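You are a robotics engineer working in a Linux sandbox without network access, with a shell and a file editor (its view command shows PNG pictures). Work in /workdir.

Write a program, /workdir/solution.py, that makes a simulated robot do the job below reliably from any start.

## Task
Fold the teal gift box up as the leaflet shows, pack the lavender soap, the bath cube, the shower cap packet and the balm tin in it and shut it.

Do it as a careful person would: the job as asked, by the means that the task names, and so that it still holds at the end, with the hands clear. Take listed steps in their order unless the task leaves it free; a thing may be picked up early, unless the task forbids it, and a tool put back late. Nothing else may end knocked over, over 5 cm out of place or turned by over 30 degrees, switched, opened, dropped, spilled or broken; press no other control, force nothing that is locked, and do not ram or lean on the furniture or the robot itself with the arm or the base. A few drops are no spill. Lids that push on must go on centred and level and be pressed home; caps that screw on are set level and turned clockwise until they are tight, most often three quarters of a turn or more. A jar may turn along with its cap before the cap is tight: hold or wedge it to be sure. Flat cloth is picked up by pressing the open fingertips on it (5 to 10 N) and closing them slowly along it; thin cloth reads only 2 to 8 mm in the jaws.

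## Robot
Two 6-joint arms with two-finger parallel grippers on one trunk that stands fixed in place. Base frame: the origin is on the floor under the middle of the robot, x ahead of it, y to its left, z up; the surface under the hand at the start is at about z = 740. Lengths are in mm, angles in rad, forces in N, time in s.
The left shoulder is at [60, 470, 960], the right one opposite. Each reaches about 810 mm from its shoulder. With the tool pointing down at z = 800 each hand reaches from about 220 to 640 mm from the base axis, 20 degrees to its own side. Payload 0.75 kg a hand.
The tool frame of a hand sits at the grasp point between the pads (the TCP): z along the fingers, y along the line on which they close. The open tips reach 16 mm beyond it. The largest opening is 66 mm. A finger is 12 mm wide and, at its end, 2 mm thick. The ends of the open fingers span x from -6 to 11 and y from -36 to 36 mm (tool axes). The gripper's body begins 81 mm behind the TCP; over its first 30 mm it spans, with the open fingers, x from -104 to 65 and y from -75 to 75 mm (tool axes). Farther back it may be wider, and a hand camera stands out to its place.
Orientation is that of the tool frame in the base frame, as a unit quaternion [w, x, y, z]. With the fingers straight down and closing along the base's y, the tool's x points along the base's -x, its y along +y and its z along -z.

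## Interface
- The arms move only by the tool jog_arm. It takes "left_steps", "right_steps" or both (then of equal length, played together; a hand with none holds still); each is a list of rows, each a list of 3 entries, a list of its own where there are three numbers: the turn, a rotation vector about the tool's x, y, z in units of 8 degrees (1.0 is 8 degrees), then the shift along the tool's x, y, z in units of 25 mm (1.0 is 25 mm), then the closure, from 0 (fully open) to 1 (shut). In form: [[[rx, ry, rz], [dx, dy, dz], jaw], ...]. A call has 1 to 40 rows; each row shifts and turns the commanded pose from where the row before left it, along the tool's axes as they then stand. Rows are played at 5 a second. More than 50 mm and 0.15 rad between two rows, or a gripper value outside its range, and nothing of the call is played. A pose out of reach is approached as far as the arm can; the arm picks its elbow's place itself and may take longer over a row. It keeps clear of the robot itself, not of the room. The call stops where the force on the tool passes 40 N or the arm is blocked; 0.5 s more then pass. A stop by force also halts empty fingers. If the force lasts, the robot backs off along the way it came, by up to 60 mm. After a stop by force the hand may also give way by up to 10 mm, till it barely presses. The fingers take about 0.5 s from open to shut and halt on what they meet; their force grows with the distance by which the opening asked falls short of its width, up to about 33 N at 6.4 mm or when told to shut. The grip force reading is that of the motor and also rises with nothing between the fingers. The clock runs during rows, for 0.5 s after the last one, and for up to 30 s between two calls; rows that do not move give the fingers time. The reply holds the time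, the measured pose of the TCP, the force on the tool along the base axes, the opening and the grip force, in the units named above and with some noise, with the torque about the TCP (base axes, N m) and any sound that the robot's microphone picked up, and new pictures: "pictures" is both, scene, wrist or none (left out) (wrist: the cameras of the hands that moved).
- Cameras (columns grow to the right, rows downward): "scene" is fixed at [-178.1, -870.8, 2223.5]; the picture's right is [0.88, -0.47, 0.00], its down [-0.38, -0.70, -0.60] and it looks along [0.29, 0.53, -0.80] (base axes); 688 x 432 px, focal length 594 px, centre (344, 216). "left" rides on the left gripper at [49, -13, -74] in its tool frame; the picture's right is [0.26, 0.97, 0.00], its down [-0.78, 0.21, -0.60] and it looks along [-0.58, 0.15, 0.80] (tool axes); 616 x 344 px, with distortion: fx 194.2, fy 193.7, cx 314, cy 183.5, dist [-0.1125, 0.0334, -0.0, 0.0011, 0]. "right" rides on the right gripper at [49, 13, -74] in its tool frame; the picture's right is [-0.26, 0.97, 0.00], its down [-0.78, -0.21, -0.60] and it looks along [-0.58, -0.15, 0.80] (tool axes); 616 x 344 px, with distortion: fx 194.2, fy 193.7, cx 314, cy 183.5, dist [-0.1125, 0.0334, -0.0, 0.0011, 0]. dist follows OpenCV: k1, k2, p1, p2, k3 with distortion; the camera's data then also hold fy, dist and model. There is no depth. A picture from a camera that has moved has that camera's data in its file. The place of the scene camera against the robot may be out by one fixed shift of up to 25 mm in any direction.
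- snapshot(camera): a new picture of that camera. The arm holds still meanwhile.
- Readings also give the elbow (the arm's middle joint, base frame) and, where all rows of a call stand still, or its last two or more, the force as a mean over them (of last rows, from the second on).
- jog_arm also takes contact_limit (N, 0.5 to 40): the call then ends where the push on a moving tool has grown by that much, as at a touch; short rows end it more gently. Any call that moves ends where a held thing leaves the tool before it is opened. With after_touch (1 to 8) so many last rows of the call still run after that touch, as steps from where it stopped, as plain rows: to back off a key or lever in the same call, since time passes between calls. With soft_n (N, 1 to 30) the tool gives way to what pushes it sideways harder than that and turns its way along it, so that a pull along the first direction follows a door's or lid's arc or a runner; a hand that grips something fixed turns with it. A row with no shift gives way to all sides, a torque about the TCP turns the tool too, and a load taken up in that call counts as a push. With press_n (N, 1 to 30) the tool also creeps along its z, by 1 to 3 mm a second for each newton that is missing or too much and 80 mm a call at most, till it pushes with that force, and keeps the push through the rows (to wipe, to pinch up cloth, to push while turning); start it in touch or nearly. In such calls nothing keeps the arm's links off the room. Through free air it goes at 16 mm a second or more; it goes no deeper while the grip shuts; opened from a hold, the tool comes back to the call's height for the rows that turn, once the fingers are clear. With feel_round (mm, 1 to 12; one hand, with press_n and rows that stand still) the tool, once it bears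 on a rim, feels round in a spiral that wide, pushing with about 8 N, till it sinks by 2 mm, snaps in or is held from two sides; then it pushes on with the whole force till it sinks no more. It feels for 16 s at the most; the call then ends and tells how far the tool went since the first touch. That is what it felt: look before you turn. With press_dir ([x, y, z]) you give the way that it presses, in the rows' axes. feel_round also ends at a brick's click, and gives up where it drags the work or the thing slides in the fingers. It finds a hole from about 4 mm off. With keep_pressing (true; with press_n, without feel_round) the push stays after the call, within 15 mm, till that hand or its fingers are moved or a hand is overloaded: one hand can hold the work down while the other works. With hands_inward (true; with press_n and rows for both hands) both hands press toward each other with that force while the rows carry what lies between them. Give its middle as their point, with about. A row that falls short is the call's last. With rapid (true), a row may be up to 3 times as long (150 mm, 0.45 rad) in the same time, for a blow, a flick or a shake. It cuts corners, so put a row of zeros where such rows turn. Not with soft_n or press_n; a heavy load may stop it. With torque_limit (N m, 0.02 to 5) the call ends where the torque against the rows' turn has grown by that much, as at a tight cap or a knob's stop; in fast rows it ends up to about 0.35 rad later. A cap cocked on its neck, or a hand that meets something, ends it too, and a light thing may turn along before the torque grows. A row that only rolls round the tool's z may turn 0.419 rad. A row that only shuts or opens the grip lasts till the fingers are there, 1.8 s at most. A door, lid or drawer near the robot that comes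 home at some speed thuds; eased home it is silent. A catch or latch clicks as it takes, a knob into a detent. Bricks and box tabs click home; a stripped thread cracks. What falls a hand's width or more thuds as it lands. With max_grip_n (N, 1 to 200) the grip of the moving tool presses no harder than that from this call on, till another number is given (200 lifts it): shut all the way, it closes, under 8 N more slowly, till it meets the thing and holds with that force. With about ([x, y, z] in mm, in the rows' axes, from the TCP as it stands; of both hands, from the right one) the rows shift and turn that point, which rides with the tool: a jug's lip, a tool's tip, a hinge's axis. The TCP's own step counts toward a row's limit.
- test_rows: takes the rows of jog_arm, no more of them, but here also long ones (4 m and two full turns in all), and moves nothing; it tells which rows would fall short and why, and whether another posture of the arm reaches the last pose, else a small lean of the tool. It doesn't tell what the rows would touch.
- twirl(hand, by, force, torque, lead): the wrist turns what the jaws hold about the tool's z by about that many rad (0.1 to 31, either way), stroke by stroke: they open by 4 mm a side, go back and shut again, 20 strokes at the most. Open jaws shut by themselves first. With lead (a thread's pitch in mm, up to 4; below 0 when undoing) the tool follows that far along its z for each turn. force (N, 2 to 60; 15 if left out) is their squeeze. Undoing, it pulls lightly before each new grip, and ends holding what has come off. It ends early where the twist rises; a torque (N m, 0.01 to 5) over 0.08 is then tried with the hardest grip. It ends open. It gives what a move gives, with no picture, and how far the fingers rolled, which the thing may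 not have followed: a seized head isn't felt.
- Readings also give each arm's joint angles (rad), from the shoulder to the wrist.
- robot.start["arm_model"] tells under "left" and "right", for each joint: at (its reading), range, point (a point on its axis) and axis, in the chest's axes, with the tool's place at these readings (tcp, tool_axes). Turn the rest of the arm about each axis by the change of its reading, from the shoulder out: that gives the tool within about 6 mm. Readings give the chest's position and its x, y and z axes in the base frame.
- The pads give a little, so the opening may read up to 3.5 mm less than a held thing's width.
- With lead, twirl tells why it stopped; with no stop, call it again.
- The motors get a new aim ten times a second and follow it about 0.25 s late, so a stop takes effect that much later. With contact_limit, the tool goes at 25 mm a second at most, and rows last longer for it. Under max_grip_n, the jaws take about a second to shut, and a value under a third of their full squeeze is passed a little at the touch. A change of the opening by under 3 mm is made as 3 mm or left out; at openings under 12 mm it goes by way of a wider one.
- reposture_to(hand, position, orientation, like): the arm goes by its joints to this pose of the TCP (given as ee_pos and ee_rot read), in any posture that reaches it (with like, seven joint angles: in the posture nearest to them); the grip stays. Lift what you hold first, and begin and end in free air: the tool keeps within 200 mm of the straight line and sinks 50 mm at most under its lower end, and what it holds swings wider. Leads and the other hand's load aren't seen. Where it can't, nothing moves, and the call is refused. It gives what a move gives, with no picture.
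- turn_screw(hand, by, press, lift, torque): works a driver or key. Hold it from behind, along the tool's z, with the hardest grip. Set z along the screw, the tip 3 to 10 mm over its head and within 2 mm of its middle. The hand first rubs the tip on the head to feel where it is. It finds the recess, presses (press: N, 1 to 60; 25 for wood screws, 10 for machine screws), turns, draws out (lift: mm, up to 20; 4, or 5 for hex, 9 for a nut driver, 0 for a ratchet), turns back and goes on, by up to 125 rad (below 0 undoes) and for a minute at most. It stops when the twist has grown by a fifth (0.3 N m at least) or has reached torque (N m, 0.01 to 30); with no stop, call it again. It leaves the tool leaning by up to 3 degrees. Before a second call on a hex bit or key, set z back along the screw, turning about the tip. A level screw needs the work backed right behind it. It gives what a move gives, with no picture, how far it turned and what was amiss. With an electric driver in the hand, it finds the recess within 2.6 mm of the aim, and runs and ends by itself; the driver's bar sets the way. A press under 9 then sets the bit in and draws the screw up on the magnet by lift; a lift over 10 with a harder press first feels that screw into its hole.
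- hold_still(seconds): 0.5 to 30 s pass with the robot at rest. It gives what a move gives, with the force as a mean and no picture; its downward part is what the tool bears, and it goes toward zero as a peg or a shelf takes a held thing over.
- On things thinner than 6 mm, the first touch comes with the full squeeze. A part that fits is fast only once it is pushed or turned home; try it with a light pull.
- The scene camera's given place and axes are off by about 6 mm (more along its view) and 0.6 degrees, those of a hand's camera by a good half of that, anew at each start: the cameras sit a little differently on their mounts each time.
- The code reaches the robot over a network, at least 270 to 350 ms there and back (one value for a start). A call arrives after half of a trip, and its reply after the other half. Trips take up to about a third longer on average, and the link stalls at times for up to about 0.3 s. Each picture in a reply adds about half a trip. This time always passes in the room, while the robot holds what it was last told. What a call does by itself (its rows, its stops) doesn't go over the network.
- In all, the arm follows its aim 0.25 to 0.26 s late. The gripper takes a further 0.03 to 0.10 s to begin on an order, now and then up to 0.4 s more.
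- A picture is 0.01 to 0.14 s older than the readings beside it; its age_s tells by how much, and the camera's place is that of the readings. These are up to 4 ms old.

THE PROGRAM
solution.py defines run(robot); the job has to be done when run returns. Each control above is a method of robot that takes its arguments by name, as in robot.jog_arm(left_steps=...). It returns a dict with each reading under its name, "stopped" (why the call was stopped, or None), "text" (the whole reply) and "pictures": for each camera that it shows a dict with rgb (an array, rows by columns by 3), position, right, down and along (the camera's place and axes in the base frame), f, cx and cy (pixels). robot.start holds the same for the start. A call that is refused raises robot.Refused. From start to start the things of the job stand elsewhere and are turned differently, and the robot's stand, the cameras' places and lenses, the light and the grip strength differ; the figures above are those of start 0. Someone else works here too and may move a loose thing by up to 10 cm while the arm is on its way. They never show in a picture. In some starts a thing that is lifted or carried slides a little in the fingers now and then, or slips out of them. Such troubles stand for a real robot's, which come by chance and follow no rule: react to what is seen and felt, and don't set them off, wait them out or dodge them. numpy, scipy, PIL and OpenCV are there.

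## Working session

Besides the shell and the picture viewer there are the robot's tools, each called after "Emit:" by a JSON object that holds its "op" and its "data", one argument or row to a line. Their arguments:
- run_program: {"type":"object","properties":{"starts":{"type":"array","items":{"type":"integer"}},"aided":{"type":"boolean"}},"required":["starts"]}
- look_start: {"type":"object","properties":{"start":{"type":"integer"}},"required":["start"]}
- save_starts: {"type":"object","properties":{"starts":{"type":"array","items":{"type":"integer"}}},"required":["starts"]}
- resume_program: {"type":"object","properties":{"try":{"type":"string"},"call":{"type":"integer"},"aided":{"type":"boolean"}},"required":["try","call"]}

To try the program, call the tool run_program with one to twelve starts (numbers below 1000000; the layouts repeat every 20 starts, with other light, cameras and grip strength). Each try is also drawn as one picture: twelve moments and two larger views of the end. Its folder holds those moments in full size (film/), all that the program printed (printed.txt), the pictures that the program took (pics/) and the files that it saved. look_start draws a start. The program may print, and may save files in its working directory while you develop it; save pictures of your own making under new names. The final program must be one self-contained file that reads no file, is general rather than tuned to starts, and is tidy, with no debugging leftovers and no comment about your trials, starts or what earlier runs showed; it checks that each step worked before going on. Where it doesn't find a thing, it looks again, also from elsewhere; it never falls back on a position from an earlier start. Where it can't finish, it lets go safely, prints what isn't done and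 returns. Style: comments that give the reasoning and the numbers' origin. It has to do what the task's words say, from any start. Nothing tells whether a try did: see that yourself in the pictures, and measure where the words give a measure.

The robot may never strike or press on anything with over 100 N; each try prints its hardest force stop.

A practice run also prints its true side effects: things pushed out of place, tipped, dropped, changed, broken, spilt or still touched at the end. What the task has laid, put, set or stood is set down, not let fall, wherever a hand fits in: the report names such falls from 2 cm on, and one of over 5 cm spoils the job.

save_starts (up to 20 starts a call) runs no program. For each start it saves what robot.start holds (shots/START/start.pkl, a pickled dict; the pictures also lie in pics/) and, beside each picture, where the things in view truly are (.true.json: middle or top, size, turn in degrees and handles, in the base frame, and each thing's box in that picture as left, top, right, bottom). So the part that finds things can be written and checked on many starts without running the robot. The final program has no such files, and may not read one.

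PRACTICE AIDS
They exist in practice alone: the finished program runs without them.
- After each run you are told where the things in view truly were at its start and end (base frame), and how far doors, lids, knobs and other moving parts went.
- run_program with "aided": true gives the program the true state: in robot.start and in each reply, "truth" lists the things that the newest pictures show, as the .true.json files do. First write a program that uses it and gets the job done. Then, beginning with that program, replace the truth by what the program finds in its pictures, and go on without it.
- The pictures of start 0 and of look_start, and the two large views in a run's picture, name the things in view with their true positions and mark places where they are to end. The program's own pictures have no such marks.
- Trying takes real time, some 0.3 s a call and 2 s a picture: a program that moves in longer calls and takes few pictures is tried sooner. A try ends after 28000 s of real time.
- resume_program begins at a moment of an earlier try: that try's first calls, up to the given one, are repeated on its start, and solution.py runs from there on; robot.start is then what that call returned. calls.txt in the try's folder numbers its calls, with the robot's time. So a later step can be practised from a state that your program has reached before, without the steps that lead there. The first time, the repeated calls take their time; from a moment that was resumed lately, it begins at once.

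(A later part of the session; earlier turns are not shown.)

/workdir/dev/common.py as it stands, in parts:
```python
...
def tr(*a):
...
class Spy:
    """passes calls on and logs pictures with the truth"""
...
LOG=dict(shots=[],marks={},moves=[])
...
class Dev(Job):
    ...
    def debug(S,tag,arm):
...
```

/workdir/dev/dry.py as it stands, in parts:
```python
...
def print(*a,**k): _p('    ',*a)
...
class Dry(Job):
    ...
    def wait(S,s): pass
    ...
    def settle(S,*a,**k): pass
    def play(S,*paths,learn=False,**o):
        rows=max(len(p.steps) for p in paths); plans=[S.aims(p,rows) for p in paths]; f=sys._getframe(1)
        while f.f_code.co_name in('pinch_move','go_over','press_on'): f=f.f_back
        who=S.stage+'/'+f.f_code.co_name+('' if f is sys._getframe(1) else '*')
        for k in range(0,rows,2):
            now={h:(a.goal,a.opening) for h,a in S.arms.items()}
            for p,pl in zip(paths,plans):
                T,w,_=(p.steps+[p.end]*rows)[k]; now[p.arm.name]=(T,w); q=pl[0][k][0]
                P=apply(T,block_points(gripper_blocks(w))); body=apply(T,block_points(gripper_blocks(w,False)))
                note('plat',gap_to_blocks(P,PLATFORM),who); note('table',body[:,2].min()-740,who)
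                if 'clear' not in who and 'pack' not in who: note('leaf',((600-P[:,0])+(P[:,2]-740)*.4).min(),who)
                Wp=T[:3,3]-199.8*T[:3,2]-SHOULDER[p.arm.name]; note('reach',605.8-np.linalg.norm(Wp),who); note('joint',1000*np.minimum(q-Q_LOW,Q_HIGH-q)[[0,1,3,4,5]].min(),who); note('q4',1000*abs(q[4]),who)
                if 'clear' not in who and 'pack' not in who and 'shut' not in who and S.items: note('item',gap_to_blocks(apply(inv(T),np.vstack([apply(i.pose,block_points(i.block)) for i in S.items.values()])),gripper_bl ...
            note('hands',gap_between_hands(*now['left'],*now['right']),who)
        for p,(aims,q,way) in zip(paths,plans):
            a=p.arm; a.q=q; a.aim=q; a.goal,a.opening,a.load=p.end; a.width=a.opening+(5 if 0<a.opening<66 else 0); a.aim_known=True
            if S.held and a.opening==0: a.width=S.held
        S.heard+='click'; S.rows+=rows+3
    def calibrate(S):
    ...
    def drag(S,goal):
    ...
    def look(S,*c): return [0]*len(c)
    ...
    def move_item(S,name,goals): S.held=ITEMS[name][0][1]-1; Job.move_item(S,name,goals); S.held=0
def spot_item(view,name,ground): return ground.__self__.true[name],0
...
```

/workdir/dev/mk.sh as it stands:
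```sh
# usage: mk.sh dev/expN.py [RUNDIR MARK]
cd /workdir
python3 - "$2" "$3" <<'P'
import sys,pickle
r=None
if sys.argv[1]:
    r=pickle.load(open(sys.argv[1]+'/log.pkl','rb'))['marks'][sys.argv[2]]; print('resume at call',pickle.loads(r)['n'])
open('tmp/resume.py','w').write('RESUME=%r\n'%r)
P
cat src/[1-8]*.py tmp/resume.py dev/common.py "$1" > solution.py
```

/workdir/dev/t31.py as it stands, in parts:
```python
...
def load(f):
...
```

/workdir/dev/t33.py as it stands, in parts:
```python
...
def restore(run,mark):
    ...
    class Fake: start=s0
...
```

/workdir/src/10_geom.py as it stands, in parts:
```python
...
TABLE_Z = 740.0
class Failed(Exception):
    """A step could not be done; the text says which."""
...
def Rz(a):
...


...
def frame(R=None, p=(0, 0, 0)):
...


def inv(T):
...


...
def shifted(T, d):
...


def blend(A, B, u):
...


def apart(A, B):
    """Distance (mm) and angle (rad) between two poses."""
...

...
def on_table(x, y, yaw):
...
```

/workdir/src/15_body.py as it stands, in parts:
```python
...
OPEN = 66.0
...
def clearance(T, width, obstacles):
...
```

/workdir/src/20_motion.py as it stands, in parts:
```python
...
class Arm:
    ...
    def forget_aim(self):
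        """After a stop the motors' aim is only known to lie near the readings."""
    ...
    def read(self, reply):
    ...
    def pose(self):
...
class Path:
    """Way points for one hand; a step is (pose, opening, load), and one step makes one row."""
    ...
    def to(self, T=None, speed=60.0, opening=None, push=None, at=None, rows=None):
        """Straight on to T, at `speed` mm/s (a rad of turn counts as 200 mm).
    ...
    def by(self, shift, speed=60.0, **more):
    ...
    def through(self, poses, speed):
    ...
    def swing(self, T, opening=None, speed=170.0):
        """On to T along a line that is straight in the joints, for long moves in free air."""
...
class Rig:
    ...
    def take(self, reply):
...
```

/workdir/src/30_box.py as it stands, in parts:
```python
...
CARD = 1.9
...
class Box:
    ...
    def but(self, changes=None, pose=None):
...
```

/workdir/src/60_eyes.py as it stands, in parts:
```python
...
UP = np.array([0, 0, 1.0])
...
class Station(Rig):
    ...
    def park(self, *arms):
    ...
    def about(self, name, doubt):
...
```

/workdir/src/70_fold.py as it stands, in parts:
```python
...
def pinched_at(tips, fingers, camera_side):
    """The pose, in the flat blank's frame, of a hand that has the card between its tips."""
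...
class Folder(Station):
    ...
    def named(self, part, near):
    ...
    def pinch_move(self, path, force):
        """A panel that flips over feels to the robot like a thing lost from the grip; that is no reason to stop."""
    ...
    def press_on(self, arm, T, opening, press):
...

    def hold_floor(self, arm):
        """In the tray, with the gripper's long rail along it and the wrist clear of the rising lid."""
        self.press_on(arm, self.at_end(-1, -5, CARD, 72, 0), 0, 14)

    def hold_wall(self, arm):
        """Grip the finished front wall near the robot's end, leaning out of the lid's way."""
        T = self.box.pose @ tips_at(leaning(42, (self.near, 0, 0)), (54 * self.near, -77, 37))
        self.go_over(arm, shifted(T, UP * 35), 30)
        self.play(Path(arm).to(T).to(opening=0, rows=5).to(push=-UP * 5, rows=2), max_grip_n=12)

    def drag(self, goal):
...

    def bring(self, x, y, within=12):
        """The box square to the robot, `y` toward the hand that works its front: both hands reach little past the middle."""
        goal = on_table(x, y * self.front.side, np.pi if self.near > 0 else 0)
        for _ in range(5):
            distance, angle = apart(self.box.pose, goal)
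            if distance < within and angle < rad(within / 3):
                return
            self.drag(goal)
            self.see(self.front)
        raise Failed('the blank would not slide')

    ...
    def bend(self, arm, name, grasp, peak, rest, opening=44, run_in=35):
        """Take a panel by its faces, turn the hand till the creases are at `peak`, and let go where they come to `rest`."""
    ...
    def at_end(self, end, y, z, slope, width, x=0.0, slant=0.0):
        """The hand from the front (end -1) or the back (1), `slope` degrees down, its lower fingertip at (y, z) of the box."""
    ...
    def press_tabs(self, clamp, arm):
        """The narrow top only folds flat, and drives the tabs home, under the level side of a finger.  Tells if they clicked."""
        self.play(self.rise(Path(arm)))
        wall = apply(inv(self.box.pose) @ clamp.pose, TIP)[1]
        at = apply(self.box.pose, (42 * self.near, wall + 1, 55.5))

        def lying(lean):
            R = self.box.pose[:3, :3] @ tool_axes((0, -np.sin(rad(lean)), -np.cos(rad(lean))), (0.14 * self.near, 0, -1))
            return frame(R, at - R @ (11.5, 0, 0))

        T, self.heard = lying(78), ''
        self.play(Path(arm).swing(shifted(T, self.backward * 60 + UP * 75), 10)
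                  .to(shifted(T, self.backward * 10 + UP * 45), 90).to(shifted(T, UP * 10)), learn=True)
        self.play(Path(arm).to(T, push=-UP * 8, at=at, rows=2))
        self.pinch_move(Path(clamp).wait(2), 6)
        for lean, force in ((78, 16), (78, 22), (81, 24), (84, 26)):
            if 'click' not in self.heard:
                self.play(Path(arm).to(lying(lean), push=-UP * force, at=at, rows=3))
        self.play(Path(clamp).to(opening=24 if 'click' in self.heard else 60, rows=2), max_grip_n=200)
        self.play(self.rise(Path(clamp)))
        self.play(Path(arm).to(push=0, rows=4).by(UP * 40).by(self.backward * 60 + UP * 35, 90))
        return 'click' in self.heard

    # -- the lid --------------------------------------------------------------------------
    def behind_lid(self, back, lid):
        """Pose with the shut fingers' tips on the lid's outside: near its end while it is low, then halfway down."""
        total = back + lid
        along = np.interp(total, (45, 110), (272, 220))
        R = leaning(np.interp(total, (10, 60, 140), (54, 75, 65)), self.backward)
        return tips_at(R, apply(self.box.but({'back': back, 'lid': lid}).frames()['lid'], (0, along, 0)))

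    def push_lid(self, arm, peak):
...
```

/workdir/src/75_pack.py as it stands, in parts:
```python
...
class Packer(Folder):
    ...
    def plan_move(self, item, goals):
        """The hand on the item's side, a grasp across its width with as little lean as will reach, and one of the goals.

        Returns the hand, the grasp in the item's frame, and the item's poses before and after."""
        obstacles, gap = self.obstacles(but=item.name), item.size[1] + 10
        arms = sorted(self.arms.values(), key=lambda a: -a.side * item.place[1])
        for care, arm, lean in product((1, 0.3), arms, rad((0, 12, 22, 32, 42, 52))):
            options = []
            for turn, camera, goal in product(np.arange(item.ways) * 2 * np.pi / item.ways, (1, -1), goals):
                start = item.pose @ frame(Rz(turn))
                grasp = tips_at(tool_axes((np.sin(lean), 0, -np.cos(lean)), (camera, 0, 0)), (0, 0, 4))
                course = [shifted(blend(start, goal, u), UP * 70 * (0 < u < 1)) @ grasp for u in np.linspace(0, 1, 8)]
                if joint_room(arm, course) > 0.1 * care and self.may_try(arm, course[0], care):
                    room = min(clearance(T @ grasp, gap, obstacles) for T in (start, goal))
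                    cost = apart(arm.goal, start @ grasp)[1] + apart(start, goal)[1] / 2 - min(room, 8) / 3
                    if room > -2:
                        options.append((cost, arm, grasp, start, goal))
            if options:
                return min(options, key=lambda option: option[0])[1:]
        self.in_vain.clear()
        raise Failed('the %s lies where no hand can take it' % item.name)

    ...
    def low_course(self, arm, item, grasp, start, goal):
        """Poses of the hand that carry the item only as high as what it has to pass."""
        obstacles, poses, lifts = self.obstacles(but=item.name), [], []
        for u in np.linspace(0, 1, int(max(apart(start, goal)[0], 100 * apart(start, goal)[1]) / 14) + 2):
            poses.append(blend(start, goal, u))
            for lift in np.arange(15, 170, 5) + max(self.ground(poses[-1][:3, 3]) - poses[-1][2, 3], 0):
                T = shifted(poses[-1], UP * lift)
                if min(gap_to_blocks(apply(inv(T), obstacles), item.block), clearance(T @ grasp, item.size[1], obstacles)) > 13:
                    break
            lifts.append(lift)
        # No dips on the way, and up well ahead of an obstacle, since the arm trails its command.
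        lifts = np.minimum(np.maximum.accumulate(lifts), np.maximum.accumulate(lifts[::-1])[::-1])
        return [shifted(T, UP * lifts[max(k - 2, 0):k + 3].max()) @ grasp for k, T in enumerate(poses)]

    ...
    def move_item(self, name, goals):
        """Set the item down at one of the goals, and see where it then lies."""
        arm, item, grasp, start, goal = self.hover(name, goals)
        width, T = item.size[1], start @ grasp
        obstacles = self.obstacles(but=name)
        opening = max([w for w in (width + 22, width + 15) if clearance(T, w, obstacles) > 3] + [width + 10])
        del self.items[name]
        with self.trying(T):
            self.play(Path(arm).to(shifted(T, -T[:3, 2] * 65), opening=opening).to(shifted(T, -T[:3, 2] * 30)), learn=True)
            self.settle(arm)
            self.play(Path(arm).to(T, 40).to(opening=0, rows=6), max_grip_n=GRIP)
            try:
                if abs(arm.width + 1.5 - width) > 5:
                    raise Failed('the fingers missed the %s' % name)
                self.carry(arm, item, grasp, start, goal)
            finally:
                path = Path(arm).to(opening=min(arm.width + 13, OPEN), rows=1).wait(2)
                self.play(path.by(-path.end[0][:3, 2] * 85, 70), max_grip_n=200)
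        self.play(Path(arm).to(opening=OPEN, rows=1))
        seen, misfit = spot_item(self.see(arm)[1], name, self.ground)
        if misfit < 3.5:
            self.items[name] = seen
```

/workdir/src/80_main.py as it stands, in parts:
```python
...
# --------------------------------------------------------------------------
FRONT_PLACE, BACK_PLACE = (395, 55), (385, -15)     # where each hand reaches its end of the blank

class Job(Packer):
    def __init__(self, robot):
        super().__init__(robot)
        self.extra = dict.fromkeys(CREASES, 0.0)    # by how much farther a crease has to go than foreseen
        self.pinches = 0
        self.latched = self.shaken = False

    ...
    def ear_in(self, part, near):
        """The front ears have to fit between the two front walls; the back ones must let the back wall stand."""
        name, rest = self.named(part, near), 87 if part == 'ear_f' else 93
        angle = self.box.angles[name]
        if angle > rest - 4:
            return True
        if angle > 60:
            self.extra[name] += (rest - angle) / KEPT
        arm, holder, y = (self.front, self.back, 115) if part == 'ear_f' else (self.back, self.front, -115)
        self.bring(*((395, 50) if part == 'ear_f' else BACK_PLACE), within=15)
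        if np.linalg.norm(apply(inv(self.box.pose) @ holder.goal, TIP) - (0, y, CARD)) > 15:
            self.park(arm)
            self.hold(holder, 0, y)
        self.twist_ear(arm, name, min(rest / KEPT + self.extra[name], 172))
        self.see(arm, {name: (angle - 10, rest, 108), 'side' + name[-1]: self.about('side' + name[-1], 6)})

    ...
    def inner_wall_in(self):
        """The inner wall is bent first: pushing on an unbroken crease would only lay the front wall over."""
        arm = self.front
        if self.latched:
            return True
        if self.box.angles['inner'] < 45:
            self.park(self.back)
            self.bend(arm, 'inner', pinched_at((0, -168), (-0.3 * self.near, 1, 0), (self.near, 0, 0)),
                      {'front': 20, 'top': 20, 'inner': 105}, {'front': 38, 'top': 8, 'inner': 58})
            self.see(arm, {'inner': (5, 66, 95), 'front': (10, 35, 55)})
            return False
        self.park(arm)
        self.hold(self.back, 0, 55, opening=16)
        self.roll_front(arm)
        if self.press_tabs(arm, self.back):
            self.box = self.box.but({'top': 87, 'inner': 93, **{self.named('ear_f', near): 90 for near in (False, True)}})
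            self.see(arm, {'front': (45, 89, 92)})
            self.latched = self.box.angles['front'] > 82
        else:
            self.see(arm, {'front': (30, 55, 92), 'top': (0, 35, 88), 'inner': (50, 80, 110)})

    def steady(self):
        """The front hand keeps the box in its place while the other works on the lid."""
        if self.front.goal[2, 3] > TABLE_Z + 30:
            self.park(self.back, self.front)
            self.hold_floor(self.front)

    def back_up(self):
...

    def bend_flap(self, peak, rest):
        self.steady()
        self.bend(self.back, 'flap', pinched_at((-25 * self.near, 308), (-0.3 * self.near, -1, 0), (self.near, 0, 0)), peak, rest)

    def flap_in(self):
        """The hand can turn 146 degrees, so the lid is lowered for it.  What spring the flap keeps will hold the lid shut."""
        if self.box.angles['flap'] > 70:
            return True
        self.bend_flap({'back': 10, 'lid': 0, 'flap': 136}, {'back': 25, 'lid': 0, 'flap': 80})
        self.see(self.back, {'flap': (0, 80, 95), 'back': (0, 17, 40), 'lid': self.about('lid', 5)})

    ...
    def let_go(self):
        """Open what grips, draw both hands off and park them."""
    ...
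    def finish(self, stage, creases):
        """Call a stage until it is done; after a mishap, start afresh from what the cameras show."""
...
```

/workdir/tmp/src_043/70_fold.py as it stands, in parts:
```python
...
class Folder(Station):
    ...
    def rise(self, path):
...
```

Emit:
{"op": "resume_program", "data": {
  "try": "053_start69",
  "call": 439,
  "aided": true
}}

```text
start 69: the program ran to its end; ended at 1751 s after 94 calls; force stops 0; side effects: none; picture: runs/054_start69/film.png
truly, at the start (base frame, mm): teal gift box middle [443.0, -15.0, 741.0], turned 168.0 degrees; lavender soap middle [413.0, 381.0, 751.0], turned -66.0 degrees; teal gift box inside top [442.0, -17.0, 742.0], turned 168.0 degrees; bath cube middle [396.0, -425.0, 752.0], turned 48.0 degrees; shower cap packet middle [590.0, -416.0, 749.0], turned -23.0 degrees; balm tin middle [573.0, 213.0, 750.0], turned -42.0 degrees; teal gift box right back ear middle [302.0, -93.0, 741.0], turned to 0.0 degrees (shut 90.0, open 0.0); teal gift box right lid wing middle [289.0, -199.0, 741.0], turned to 0.0 degrees (shut 90.0, open 0.0); teal gift box back wall middle [421.0, -119.0, 741.0], turned to -0.0 degrees (shut 90.0, open 0.0); teal gift box lid middle [400.0, -219.0, 741.0], turned to 0.0 degrees (shut 90.0, open 0.0); teal gift box right side middle [323.0, 10.0, 741.0], turned to 0.0 degrees (shut 90.0, open 0.0); teal gift box lid flap middle [380.0, -315.0, 741.0], turned to 0.0 degrees (shut 90.0, open 0.0); teal gift box left lid wing middle [510.0, -245.0, 741.0], turned to 0.0 degrees (shut 90.0, open 0.0); teal gift box left back ear middle [540.0, -143.0, 741.0], turned to 0.0 degrees (shut 90.0, open 0.0); teal gift box right front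 ear middle [345.0, 114.0, 741.0], turned to -0.0 degrees (shut 90.0, open 0.0); teal gift box left side middle [562.0, -40.0, 741.0], turned to 0.0 degrees (shut 90.0, open 0.0)
truly, at the end (base frame, mm): teal gift box middle [402.0, 61.0, 741.0], turned 172.0 degrees; lavender soap middle [425.0, 509.0, 751.0], turned -1.0 degrees; bath cube middle [418.0, -513.0, 752.0], turned -1.0 degrees; shower cap packet middle [590.0, -416.0, 749.0], turned -23.0 degrees; balm tin middle [569.0, 458.0, 750.0], turned -17.0 degrees; teal gift box lid flap middle [364.0, -208.0, 823.0], turned to 79.8 degrees (shut 90.0, open 0.0); teal gift box right lid wing middle [285.0, -124.0, 798.0], turned to 97.1 degrees (shut 90.0, open 0.0); teal gift box lid middle [373.0, -140.0, 778.0], turned to 4.3 degrees (shut 90.0, open 0.0); teal gift box left lid wing middle [461.0, -149.0, 798.0], turned to 101.5 degrees (shut 90.0, open 0.0); teal gift box wall top middle [412.0, 137.0, 793.0], turned to 86.8 degrees (shut 90.0, open 0.0); teal gift box back wall middle [387.0, -43.0, 747.0], turned to 14.1 degrees (shut 90.0, open 0.0); teal gift box inner wall middle [412.0, 135.0, 768.0], turned to 92.4 degrees (shut 90.0, open 0.0); teal gift box right back ear middle [323.0, -6.0, 767.0], turned to 91.6 degrees (shut 90.0, open 0.0); teal gift box left back ear middle [458.0, -25.0, 767.0], turned to 91.3 degrees (shut 90.0, open 0.0); teal gift box left side middle [497.0, 47.0, 767.0], turned to 90.0 degrees (shut 90.0, open 0.0); teal gift box right side middle [307.0, 74.0, 767.0], turned to 90.1 degrees (shut 90.0, open 0.0)
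truly, parts that move: teal gift box right back ear turns from 90 (shut) to 0 (open) degrees: 0 at the start, -27.7 to 156.7 on the way, 91.6 at the end; teal gift box right lid wing turns from 90 (shut) to 0 (open) degrees: 0 at the start, 0 to 172 on the way, 97.1 at the end; teal gift box back wall turns from 90 (shut) to 0 (open) degrees: -0 at the start, -3.4 to 87 on the way, 14.1 at the end; teal gift box lid turns from 90 (shut) to 0 (open) degrees: 0 at the start, -2.4 to 6.7 on the way, 4.3 at the end; teal gift box right side turns from 90 (shut) to 0 (open) degrees: 0 at the start, 0 to 149.6 on the way, 90.1 at the end; teal gift box lid flap turns from 90 (shut) to 0 (open) degrees: 0 at the start, -3 to 133.9 on the way, 79.8 at the end; teal gift box left lid wing turns from 90 (shut) to 0 (open) degrees: 0 at the start, -0.2 to 172 on the way, 101.5 at the end; teal gift box left back ear turns from 90 (shut) to 0 (open) degrees: 0 at the start, -31 to 154.5 on the way, 91.3 at the end
```

```bash
cd /workdir && grep "dx\|spot" runs/054_start69/trace.txt; python3 - <<'P'
import pickle,cv2,numpy as np
L=pickle.load(open('runs/054_start69/log.pkl','rb'))
ims=[cv2.imdecode(s['views'][0]['jpg'],1)[90:330,190:430,::-1] for s in L['shots'] if s['tag']=='held']
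im=np.vstack([np.hstack(ims[:4]),np.hstack(ims[4:8])]); cv2.imwrite('tmp/v.png',im)
P
```

```text
   #0 spot tin left [543. 451. 740.] m0.3  err [-11.2   3.6] 13
   #1 spot tin left [543. 451. 740.] m0.4  err [-11.2   3.6] 13
dx 0 err [ 1.1 -0.6  2.6] [37.0, 37.0, 37.0, 37.0]
   #3 spot tin left [545. 452. 740.] m0.5  err [-10.5   3.4] -9
dx -6 err [0.6 0.1 1.1] [37.8, 37.8, 37.8, 37.8]
   #5 spot tin left [544. 454. 740.] m0.5  err [-11.7   4.1] -8
dx -3 err [ 1.4 -0.8  2.8] [36.8, 36.8, 36.8, 36.8]
   #7 spot tin left [547. 456. 740.] m0.5  err [-11.3   3.1] -7
dx 3 err [2.2 0.8 1.7] [37.0, 37.0, 37.0, 37.0]
   #9 spot tin left [548. 458. 740.] m0.5  err [-10.9   3.2] -7
dx 6 err [ 1.8 -0.6  1.9] [37.4, 37.4, 37.4, 37.4]
   #11 spot tin left [550. 461. 740.] m0.3  err [-11.7   3.9] -7
dx 9 err [ 0.3  0.2 -0.2] [37.8, 37.8, 37.8, 37.8]
   #13 spot tin left [552. 463. 740.] m0.4  err [-11.3   4.1] 8
dx -9 err [2.  0.2 3. ] [37.0, 37.0, 37.0, 37.0]
   #15 spot tin left [554. 463. 740.] m0.4  err [-11.7   4.1] -7
dx 0 err [0.  1.7 3.1] [36.8, 36.8, 36.8, 36.8]
```

View /workdir/tmp/v.png

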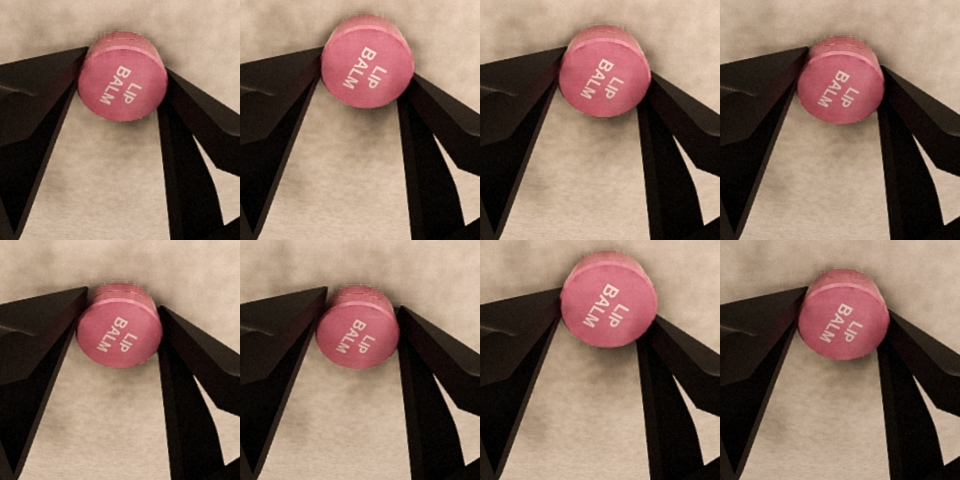

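```bash
cd /workdir && cat > dev/e_slip.py <<'P'
class E(Dev):
    def low_course(S,arm,item,grasp,start,goal):
        return [shifted(blend(start,goal,u),UP*90)@grasp for u in np.linspace(0,1,8)]
    def see(S,arm,expected=None): return [0]+S.look(arm.name)
def run(robot):
    S=E(Spy(robot)); S.restore()
    try:
        for k in range(3):
            for name,spots in (('balm tin',((500,300),(540,450))),('lavender soap',((330,330),(410,510))),('bath cube',((300,-400),(410,-510)))):
                for p in spots:
                    tr(name,p,S.reply['t'])
                    try: S.move_item(name,[frame(Rz(y),(*p,740)) for y in (0,np.pi)])
                    except Failed as e: tr(e); S.let_go()
        S.park(S.front,S.back)
    finally: pickle.dump(LOG,open('log.pkl','wb'))
P
sh dev/mk.sh dev/e_slip.py runs/053_start69 flap
```

```text
resume at call 439
```

Emit:
{"op": "resume_program", "data": {
  "try": "053_start69",
  "call": 439,
  "aided": true
}}

```text
start 69: the program ran to its end; ended at 1999 s after 194 calls; force stops 0; side effects: none; picture: runs/055_start69/film.png
truly, at the start (base frame, mm): teal gift box middle [443.0, -15.0, 741.0], turned 168.0 degrees; lavender soap middle [413.0, 381.0, 751.0], turned -66.0 degrees; teal gift box inside top [442.0, -17.0, 742.0], turned 168.0 degrees; bath cube middle [396.0, -425.0, 752.0], turned 48.0 degrees; shower cap packet middle [590.0, -416.0, 749.0], turned -23.0 degrees; balm tin middle [573.0, 213.0, 750.0], turned -42.0 degrees; teal gift box right back ear middle [302.0, -93.0, 741.0], turned to 0.0 degrees (shut 90.0, open 0.0); teal gift box right lid wing middle [289.0, -199.0, 741.0], turned to 0.0 degrees (shut 90.0, open 0.0); teal gift box back wall middle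 [421.0, -119.0, 741.0], turned to -0.0 degrees (shut 90.0, open 0.0); teal gift box lid middle [400.0, -219.0, 741.0], turned to 0.0 degrees (shut 90.0, open 0.0); teal gift box right side middle [323.0, 10.0, 741.0], turned to 0.0 degrees (shut 90.0, open 0.0); teal gift box lid flap middle [380.0, -315.0, 741.0], turned to 0.0 degrees (shut 90.0, open 0.0); teal gift box left lid wing middle [510.0, -245.0, 741.0], turned to 0.0 degrees (shut 90.0, open 0.0); teal gift box left back ear middle [540.0, -143.0, 741.0], turned to 0.0 degrees (shut 90.0, open 0.0); teal gift box right front ear middle [345.0, 114.0, 741.0], turned to -0.0 degrees (shut 90.0, open 0.0); teal gift box left side middle [562.0, -40.0, 741.0], turned to 0.0 degrees (shut 90.0, open 0.0)
truly, at the end (base frame, mm): teal gift box middle [402.0, 60.0, 741.0], turned 172.0 degrees; lavender soap middle [422.0, 508.0, 751.0], turned 0.0 degrees; bath cube middle [416.0, -513.0, 752.0], turned -1.0 degrees; shower cap packet middle [590.0, -416.0, 749.0], turned -23.0 degrees; balm tin middle [554.0, 445.0, 750.0], turned -15.0 degrees; teal gift box lid flap middle [364.0, -208.0, 823.0], turned to 79.8 degrees (shut 90.0, open 0.0); teal gift box right lid wing middle [285.0, -124.0, 798.0], turned to 97.1 degrees (shut 90.0, open 0.0); teal gift box lid middle [374.0, -140.0, 778.0], turned to 4.3 degrees (shut 90.0, open 0.0); teal gift box wall top middle [413.0, 137.0, 793.0], turned to 86.8 degrees (shut 90.0, open 0.0); teal gift box left lid wing middle [462.0, -149.0, 798.0], turned to 101.5 degrees (shut 90.0, open 0.0); teal gift box inner wall middle [412.0, 134.0, 768.0], turned to 92.4 degrees (shut 90.0, open 0.0); teal gift box right side middle [307.0, 74.0, 767.0], turned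 to 90.1 degrees (shut 90.0, open 0.0); teal gift box back wall middle [387.0, -43.0, 747.0], turned to 14.0 degrees (shut 90.0, open 0.0); teal gift box right back ear middle [324.0, -6.0, 767.0], turned to 91.6 degrees (shut 90.0, open 0.0); teal gift box left side middle [497.0, 47.0, 767.0], turned to 90.0 degrees (shut 90.0, open 0.0); teal gift box left back ear middle [459.0, -25.0, 767.0], turned to 91.3 degrees (shut 90.0, open 0.0)
truly, parts that move: teal gift box right back ear turns from 90 (shut) to 0 (open) degrees: 0 at the start, 0 to 91.7 on the way, 91.6 at the end; teal gift box right lid wing turns from 90 (shut) to 0 (open) degrees: 0 at the start, 0 to 97.1 on the way, 97.1 at the end; teal gift box back wall turns from 90 (shut) to 0 (open) degrees: -0 at the start, -0 to 14.6 on the way, 14 at the end; teal gift box lid turns from 90 (shut) to 0 (open) degrees: 0 at the start, 0 to 4.5 on the way, 4.3 at the end; teal gift box right side turns from 90 (shut) to 0 (open) degrees: 0 at the start, 0 to 90.1 on the way, 90.1 at the end; teal gift box lid flap turns from 90 (shut) to 0 (open) degrees: 0 at the start, 0 to 79.8 on the way, 79.8 at the end; teal gift box left lid wing turns from 90 (shut) to 0 (open) degrees: 0 at the start, 0 to 101.5 on the way, 101.5 at the end; teal gift box left back ear turns from 90 (shut) to 0 (open) degrees: 0 at the start, 0 to 91.3 on the way, 91.3 at the end
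```

```bash
cd /workdir && grep -c STOP runs/055_start69/trace.txt; python3 - <<'P'
import pickle,numpy as np
np.set_printoptions(precision=0,suppress=True,linewidth=200)
L=pickle.load(open('runs/055_start69/log.pkl','rb'))
print([(round(m['width'][0],1)) for m in L['moves'] if m['width'][1]==0])
P
grep -v "^==" runs/055_start69/trace.txt | awk '/spot/{printf " %s %s %s |",$5,$6,$7; next}{printf "\n%s",$0}' | cut -c1-130
```

```text
0
[0.0, 37.8, 37.8, 37.8, 37.4, 37.4, 37.4, 41.4, 41.4, 41.4, 41.4, 41.4, 41.4, 33.4, 33.4, 33.4, 33.2, 33.2, 33.2, 37.8, 37.8, 37.8, 37.8, 37.8, 37.8, 37.8, 41.4, 41.4, 41.4, 41.4, 41.4, 41.4, 33.2, 33.2, 33.2, 33.2, 33.2, 33.2, 37.8, 37.8, 37.8, 37.6, 37.0, 37.0, 41.4, 41.4, 41.4, 41.4, 41.4, 41.4, 33.2, 33.2, 33.2, 33.2, 33.2, 33.2]

balm tin (500, 300) 1464.6 [543. 450. 740.] | [503. 302. 740.] |
balm tin (540, 450) 1503.5 [502. 302. 740.] | [542. 453. 740.] |
lavender soap (330, 330) 1532.2 [413. 511. 740.] | [331. 331. 740.] |
lavender soap (410, 510) 1561.5 [331. 331. 740.] | [412. 511. 740.] |
bath cube (300, -400) 1587.8 [ 412. -511. | [ 302. -401. |
bath cube (410, -510) 1620.0 [ 302. -401. | [ 411. -511. |
balm tin (500, 300) 1644.9 [542. 452. 740.] | [500. 301. 740.] |
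balm tin (540, 450) 1685.6 [500. 301. 740.] | [540. 451. 740.] |
lavender soap (330, 330) 1710.8 [412. 512. 740.] | [329. 330. 740.] |
lavender soap (410, 510) 1736.7 [329. 330. 740.] | [411. 511. 740.] |
bath cube (300, -400) 1761.6 [ 411. -511. | [ 301. -401. |
bath cube (410, -510) 1793.8 [ 301. -401. | [ 411. -510. |
balm tin (500, 300) 1818.7 [540. 451. 740.] | [500. 302. 740.] |
balm tin (540, 450) 1852.7 [500. 302. 740.] | [543. 449. 740.] |
lavender soap (330, 330) 1880.9 [411. 512. 740.] | [328. 332. 740.] |
lavender soap (410, 510) 1907.4 [328. 331. 740.] | [410. 511. 740.] |
bath cube (300, -400) 1932.4 [ 410. -510. | [ 300. -400. |
bath cube (410, -510) 1967.9 [ 300. -400. | [ 409. -510. |
```

```bash
cd /workdir && python3 - <<'P'
import pickle,numpy as np
L=pickle.load(open('runs/053_start69/log.pkl','rb'))
m={x['n']:x for x in L['moves']}
open('dev/e_slip2.py','w').write('''
def run(robot):
    S=Dev(Spy(robot)); S.restore(); S.take(robot.start); arm=S.arms['left']
    arm.aim=np.array(%r); arm.trim=np.array(%r); arm.goal=arm.pose; arm.opening=0; END=np.array(%r)
    try:
        A=arm.goal; S.debug('held',arm)
        for u in np.linspace(0,1,7):
            T=blend(shifted(A,UP*68),shifted(END,(0,10,0)),u)
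            try: S.play(Path(arm).to(T,80))
            except Stopped: pass
            S.debug('held',arm); tr(arm.width,arm.pose[:3,3],S.reply['left_gripper_force'])
        S.debug('held',arm)
    finally: pickle.dump(LOG,open('log.pkl','wb'))
'''%(m[477]['aim'].tolist(),m[477]['trim'].tolist(),m[479]['pose'].tolist()))
print(np.degrees(m[477]['want']).round(),np.degrees(m[479]['want']).round())
P
sh dev/mk.sh dev/e_slip2.py runs/053_start69 flap
```

```text
[-4. 43. 84.  2. 50. 30.] [-47.  45.  65.   2.  67.  53.]
resume at call 439
```

Emit:
{"op": "resume_program", "data": {
  "try": "053_start69",
  "call": 477,
  "aided": true
}}

```text
start 69: the program ran to its end; ended at 1597 s after 18 calls; force stops 0; side effects: gift balm is still touched; picture: runs/056_start69/film.png
truly, at the start (base frame, mm): teal gift box middle [443.0, -15.0, 741.0], turned 168.0 degrees; lavender soap middle [413.0, 381.0, 751.0], turned -66.0 degrees; teal gift box inside top [442.0, -17.0, 742.0], turned 168.0 degrees; bath cube middle [396.0, -425.0, 752.0], turned 48.0 degrees; shower cap packet middle [590.0, -416.0, 749.0], turned -23.0 degrees; balm tin middle [573.0, 213.0, 750.0], turned -42.0 degrees; teal gift box right back ear middle [302.0, -93.0, 741.0], turned to 0.0 degrees (shut 90.0, open 0.0); teal gift box right lid wing middle [289.0, -199.0, 741.0], turned to 0.0 degrees (shut 90.0, open 0.0); teal gift box back wall middle [421.0, -119.0, 741.0], turned to -0.0 degrees (shut 90.0, open 0.0); teal gift box lid middle [400.0, -219.0, 741.0], turned to 0.0 degrees (shut 90.0, open 0.0); teal gift box right side middle [323.0, 10.0, 741.0], turned to 0.0 degrees (shut 90.0, open 0.0); teal gift box lid flap middle [380.0, -315.0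, 741.0], turned to 0.0 degrees (shut 90.0, open 0.0); teal gift box left lid wing middle [510.0, -245.0, 741.0], turned to 0.0 degrees (shut 90.0, open 0.0); teal gift box left back ear middle [540.0, -143.0, 741.0], turned to 0.0 degrees (shut 90.0, open 0.0); teal gift box right front ear middle [345.0, 114.0, 741.0], turned to -0.0 degrees (shut 90.0, open 0.0); teal gift box left side middle [562.0, -40.0, 741.0], turned to 0.0 degrees (shut 90.0, open 0.0)
truly, at the end (base frame, mm): teal gift box middle [402.0, 60.0, 741.0], turned 172.0 degrees; lavender soap middle [433.0, 28.0, 753.0], turned 82.0 degrees; bath cube middle [372.0, 99.0, 754.0], turned -8.0 degrees; shower cap packet middle [590.0, -416.0, 749.0], turned -23.0 degrees; balm tin middle [435.0, 100.0, 801.0], turned -81.0 degrees; teal gift box wall top middle [413.0, 137.0, 793.0], turned to 86.8 degrees (shut 90.0, open 0.0); teal gift box inner wall middle [412.0, 134.0, 768.0], turned to 92.4 degrees (shut 90.0, open 0.0); teal gift box front wall middle [413.0, 139.0, 767.0], turned to 89.5 degrees (shut 90.0, open 0.0); teal gift box left side middle [497.0, 46.0, 767.0], turned to 90.0 degrees (shut 90.0, open 0.0); teal gift box left back ear middle [459.0, -26.0, 767.0], turned to 91.3 degrees (shut 90.0, open 0.0); teal gift box right side middle [307.0, 73.0, 767.0], turned to 90.1 degrees (shut 90.0, open 0.0); teal gift box right back ear middle [324.0, -6.0, 767.0], turned to 91.6 degrees (shut 90.0, open 0.0); teal gift box back wall middle [387.0, -44.0, 747.0], turned to 13.9 degrees (shut 90.0, open 0.0); teal gift box lid flap middle [364.0, -209.0, 823.0], turned to 79.8 degrees (shut 90.0, open 0.0); teal gift box lid middle [374.0, -141.0, 777.0], turned to 4.2 degrees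 (shut 90.0, open 0.0); teal gift box left lid wing middle [462.0, -150.0, 797.0], turned to 101.5 degrees (shut 90.0, open 0.0)
truly, parts that move: teal gift box right back ear turns from 90 (shut) to 0 (open) degrees: 0 at the start, 0 to 91.7 on the way, 91.6 at the end; teal gift box right lid wing turns from 90 (shut) to 0 (open) degrees: 0 at the start, 0 to 97.1 on the way, 97.1 at the end; teal gift box back wall turns from 90 (shut) to 0 (open) degrees: -0 at the start, -0 to 14.6 on the way, 13.9 at the end; teal gift box lid turns from 90 (shut) to 0 (open) degrees: 0 at the start, 0 to 4.5 on the way, 4.2 at the end; teal gift box right side turns from 90 (shut) to 0 (open) degrees: 0 at the start, 0 to 90.1 on the way, 90.1 at the end; teal gift box lid flap turns from 90 (shut) to 0 (open) degrees: 0 at the start, 0 to 79.8 on the way, 79.8 at the end; teal gift box left lid wing turns from 90 (shut) to 0 (open) degrees: 0 at the start, 0 to 101.5 on the way, 101.5 at the end; teal gift box left back ear turns from 90 (shut) to 0 (open) degrees: 0 at the start, 0 to 91.3 on the way, 91.3 at the end
```

```bash
cd /workdir && cat runs/056_start69/trace.txt | cut -c1-140; python3 - <<'P'
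import pickle,cv2,numpy as np
L=pickle.load(open('runs/056_start69/log.pkl','rb'))
S=[s for s in L['shots'] if s['tag']=='held']
for s in S: t=s['truth'].get('balm tin'); print(t and (np.array(t['centre'])-s['tools']['left'][0][:3,3]).round(1),t and t.get('tilt'))
ims=[cv2.imdecode(s['views'][0]['jpg'],1)[90:330,190:430,::-1] for s in S]
im=np.vstack([np.hstack(ims[:4]),np.hstack(ims[4:8])]); cv2.imwrite('tmp/v.png',im)
P
```

```text
   [440]#0 held l err [0. 0. 0.] F [-8.  0. -1.] w 38 [402.0, 60.0, 741.0]  ear_b+:92 ear_b-:91
   [442]#1 held l err [ -8.3   1.  -15.6] F [ 2.  0. -2.] w 38 [402.0, 60.0, 741.0]  ear_b+:92 ear_b-:91
37.8 [536.3 449.2 813.3] 16.0
   [444]#2 held l err [ -9.4   2.2 -17.3] F [ 3. -1. -3.] w 38 [402.0, 60.0, 741.0]  ear_b+:92
37.8 [516.2 390.9 811.7] 15.9
   [446]#3 held l err [ -8.6   4.6 -15.5] F [-5.  1. -2.] w 38 [402.0, 60.0, 741.0]  ear_b-:91
37.8 [498.  333.6 813.6] 15.7
   [448]#4 held l err [ -8.    3.5 -15.4] F [ 5. -3.  0.] w 38 [402.0, 60.0, 741.0]  ear_b-:91
37.8 [479.6 273.  813.8] 15.6
   [450]#5 held l err [ -6.9   5.6 -17.9] F [ 8. -5. -1.] w 38 [402.0, 60.0, 741.0]  ear_b+:92 ear_b-:91
37.8 [461.7 215.4 811.5] 15.4
   [452]#6 held l err [ -9.5   5.8 -18.3] F [-0. -1. -1.] w 38 [402.0, 60.0, 741.0]  ear_b+:92 ear_b-:91
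37.8 [440.2 156.  811.1] 15.8
   [454]#7 held l err [ -6.5   7.1 -19.4] F [ 4. -4. -1.] w 38 [402.0, 60.0, 741.0]  ear_b+:92 ear_b-:91
37.8 [424.1  97.7 810.1] 15.6
   [455]#8 held l err [ -6.5   7.1 -19.4] F [ 4. -4. -1.] w 38 [402.0, 60.0, 741.0]  ear_b+:92 ear_b-:91
[10.4 -0.2 -9.9] 0
[ 9.7 -0.2 -9.3] 3
[ 9.8  0.1 -9.7] 2
[10.   0.4 -8.6] 2
[ 9.4  1.  -8.8] 2
[10.3  1.6 -8.5] 2
[10.8  2.  -9.1] 3
[10.9  2.3 -9.1] 2
[10.9  2.3 -9.1] 2
```

View /workdir/tmp/v.png

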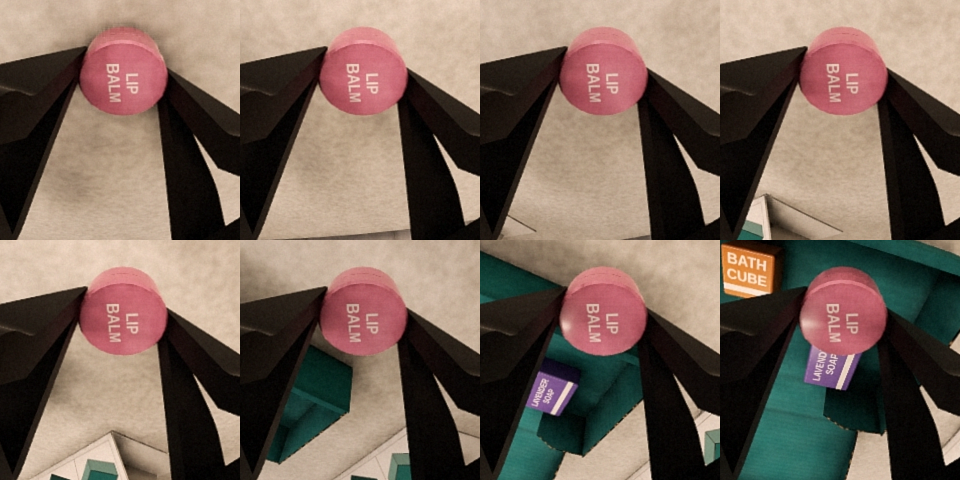

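```bash
cd /workdir && cat runs/0[45]*/trace.txt | grep SOUND | awk '{$1="";$2=""; print}' | sort | uniq -c; python3 - <<'P'
def sub(f,a,b,n=1):
    s=open(f).read(); assert s.count(a)>=1,(f,a); open(f,'w').write(s.replace(a,b,n))
f='src/70_fold.py'
sub(f,'''    def hold_floor(self, arm):
        """In the tray, with the gripper's long rail along it and the wrist clear of the rising lid."""
        self.press_on(arm, self.at_end(-1, -5, CARD, 72, 0), 0, 14)
''','''    def hold_floor(self, arm, opening):
        """In the tray.  Shut, the hand leans clear of the rising lid; open, its two tips keep the box from turning."""
        if opening:
            self.press_on(arm, self.at_end(-1, opening / 2, CARD, 90, opening), opening, 20)
        else:
            self.press_on(arm, self.at_end(-1, -5, CARD, 72, 0), 0, 14)
''')
sub(f,'''        self.play(Path(arm).to(T).to(opening=0, rows=5).to(push=-UP * 5, rows=2), max_grip_n=12)
''','''        self.play(Path(arm).to(T).to(opening=0, rows=5).to(push=-UP * press, rows=2), max_grip_n=grip)
''')
sub(f,'''    def hold_wall(self, arm):''','''    def hold_wall(self, arm, grip=12, press=5):''')
sub(f,'''    def bring(self, x, y, within=12):
        """The box square to the robot, `y` toward the hand that works its front: both hands reach little past the middle."""
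''','''    def slide_tray(self, goal):
        """Once the front wall is locked, it serves as a handle."""
        arm, start = self.front, self.box.pose
        self.park(self.back)
        self.hold_wall(arm, 25, 0)
        poses = [blend(start, goal, u) @ inv(start) @ arm.goal for u in np.linspace(0, 1, 6)]
        path = Path(arm).through(poses, 40).wait(2).to(opening=30, rows=3)
        self.play(path.by(UP * 35))
        self.box = self.box.but(pose=goal)

    def bring(self, x, y, within=12):
        """The box square to the robot, `y` toward the hand that works its front: both hands reach little past the middle."""
''')
sub(f,'''            self.drag(goal)
            self.see(self.front)
        raise Failed('the blank would not slide')''','''            (self.slide_tray if self.box.angles['top'] > 80 else self.drag)(goal)
            self.see(self.front)
        raise Failed('the box would not slide')''')
s=open(f).read(); i=s.index("        T, self.heard = lying(78), ''"); j=s.index("    # -- the lid ---")
s=s[:i]+'''        T = lying(78)
        self.play(Path(arm).swing(shifted(T, self.backward * 60 + UP * 75), 10)
                  .to(shifted(T, self.backward * 10 + UP * 45), 90).to(shifted(T, UP * 10)), learn=True)
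        self.play(Path(arm).to(T, push=-UP * 8, at=at, rows=2))
        self.pinch_move(Path(clamp).wait(2), 6)
        with suppress(Stopped):     # with the joints' friction on top, the push can reach the robot's own limit
            for lean, force in ((78, 16), (78, 22), (81, 23), (84, 24), (86, 25)):
                if self.heard.count('click') < 2:
                    self.play(Path(arm).to(lying(lean), push=-UP * force, at=at, rows=3))
        if 'click' in self.heard:
            self.box = self.box.but({'front': 89, 'top': 87, 'inner': 93, 'ear_f+': 90, 'ear_f-': 90})
        self.play(Path(clamp).to(opening=24 if 'click' in self.heard else 60, rows=2), max_grip_n=200)
        self.play(self.rise(Path(clamp)))
        self.play(Path(arm).to(push=0, rows=4).by(UP * 40).by(self.backward * 60 + UP * 35, 90))

'''+s[j:]
open(f,'w').write(s)
sub(f,'''under the level side of a finger.  Tells if they clicked."""''','''under the level side of a finger."""''')
f='src/80_main.py'
sub(f,'''        if self.latched:
            return True
        if self.box.angles['inner'] < 45:''','''        if 'click' in self.heard and self.box.angles['front'] > 82:
            return True
        self.heard = ''
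        if self.box.angles['inner'] < 45:''')
sub(f,'''        if self.press_tabs(arm, self.back):
            self.box = self.box.but({'top': 87, 'inner': 93, **{self.named('ear_f', near): 90 for near in (False, True)}})
            self.see(arm, {'front': (45, 89, 92)})
            self.latched = self.box.angles['front'] > 82
''','''        self.press_tabs(arm, self.back)
        if 'click' in self.heard:
            self.see(arm, {'front': (45, 89, 92)})
''')
sub(f,'self.latched = self.shaken = False','self.shaken = False')
sub(f,'''    def steady(self):
        """The front hand keeps the box in its place while the other works on the lid."""
        if self.front.goal[2, 3] > TABLE_Z + 30:
            self.park(self.back, self.front)
            self.hold_floor(self.front)
''','''    def steady(self, opening=0):
        """The front hand keeps the box in its place while the other works on the lid."""
        self.bring(*TRAY_PLACE, within=24)
        if self.front.goal[2, 3] > TABLE_Z + 30 or self.front.opening != opening:
            self.park(self.back, self.front)
            self.hold_floor(self.front, opening)
''')
sub(f,'''FRONT_PLACE, BACK_PLACE = (395, 55), (385, -15)     # where each hand reaches its end of the blank''',
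'''FRONT_PLACE, BACK_PLACE, TRAY_PLACE = (395, 50), (385, -15), (390, 58)      # where the hands reach what they work on''')
sub(f,'''self.bring(*((395, 50) if part == 'ear_f' else BACK_PLACE), within=15)''','''self.bring(*(FRONT_PLACE if part == 'ear_f' else BACK_PLACE), within=15)''')
sub(f,'''            return False
        self.steady()
        if angle < 45:''','''            return False
        self.steady(OPEN)
        if angle < 45:''')
sub(f,'''    def bend_flap(self, peak, rest):
        self.steady()
        self.bend(self.back, 'flap', pinched_at((-25 * self.near, 308), (-0.3 * self.near, -1, 0), (self.near, 0, 0)), peak, rest)

''','')
sub(f,'''        self.bend_flap({'back': 10, 'lid': 0, 'flap': 136}, {'back': 25, 'lid': 0, 'flap': 80})
''','''        self.steady(OPEN)
        grasp = pinched_at((-25 * self.near, 308), (-0.3 * self.near, -1, 0), (self.near, 0, 0))
        self.bend(self.back, 'flap', grasp, {'back': 10, 'lid': 0, 'flap': 136}, {'back': 25, 'lid': 0, 'flap': 80})
''')
sub(f,'''        self.park(self.back, self.front)
        self.hold_wall(self.front)
''','''        self.bring(*TRAY_PLACE, within=24)
        self.park(self.back, self.front)
        self.hold_wall(self.front)
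''')
f='src/75_pack.py'
sub(f,"np.arange(15, 170, 5)","np.arange(14, 170, 2)")
sub(f,"clearance(T @ grasp, item.size[1], obstacles)) > 13:","clearance(T @ grasp, item.size[1], obstacles) - 4) > 8:")
sub(f,"(camera, 0, 0)), (0, 0, 4))","(camera, 0, 0)), (0, 0, 2.5))")
sub(f,'''            self.settle(arm)
            self.play(Path(arm).to(T, 40)''','''            self.settle(arm)
            seen = spot_item(*self.look(arm.name), name, self.ground)[0]
            if seen is None or apart(seen.pose, item.pose)[0] > 7:
                return      # moved at the last moment
            self.play(Path(arm).to(T, 40)''')
P
sed -i "s/S.heard+='click'; S.rows/S.heard+='click'*(S.stage=='inner' and 'press_tabs' in who); S.rows/" dev/dry.py; python3 dev/dry.py 7,13 v
cat > dev/e_wing.py <<'P'
def run(robot):
    S=Dev(Spy(robot)); S.restore(); S.take(robot.start)
    try:
        for a in S.arms.values(): a.forget_aim()
        S.park(S.back,S.front); S.see(S.back,{'back':S.about('back',10)})
        S.finish(partial(S.wing_in,True),['wing+','back'])
        S.park(S.back)
        for g in (on_table(440,100,np.pi+.3),on_table(370,20,np.pi-.3)):
            S.slide_tray(g); S.see(S.front); S.bring(*TRAY_PLACE,within=24)
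        S.finish(S.flap_in,['flap','back']); S.park(S.back,S.front)
    finally: pickle.dump(LOG,open('log.pkl','wb'))
P
sh dev/mk.sh dev/e_wing.py runs/053_start133 wingF
```

```text
     18   click, click
7 713s tin0/13 cap0/13 soa0/120 cub0/63 tin12/120 cap0/63 | plat 17 shut/shut_lid | table 10 inner/press_tabs | leaf -10 wingF/bend | reach 12 pack/hover* | joint 66 pack/carry | q4 172 inner/bend | hands -20 flap/bend | item 72 inner/roll_front*
13 749s cap0/13 tin0/13 cub0/13 soa0/13 soa0/63 cub22/120 tin0/63 cap0/120 | plat 13 shut/shut_lid | table 10 inner/press_tabs | leaf 6 wingF/bend | reach 18 shut/park* | joint 61 sideF/lift_from_flat | q4 149 inner/bend | hands -20 flap/bend | item 65 inner/roll_front*
resume at call 423
```

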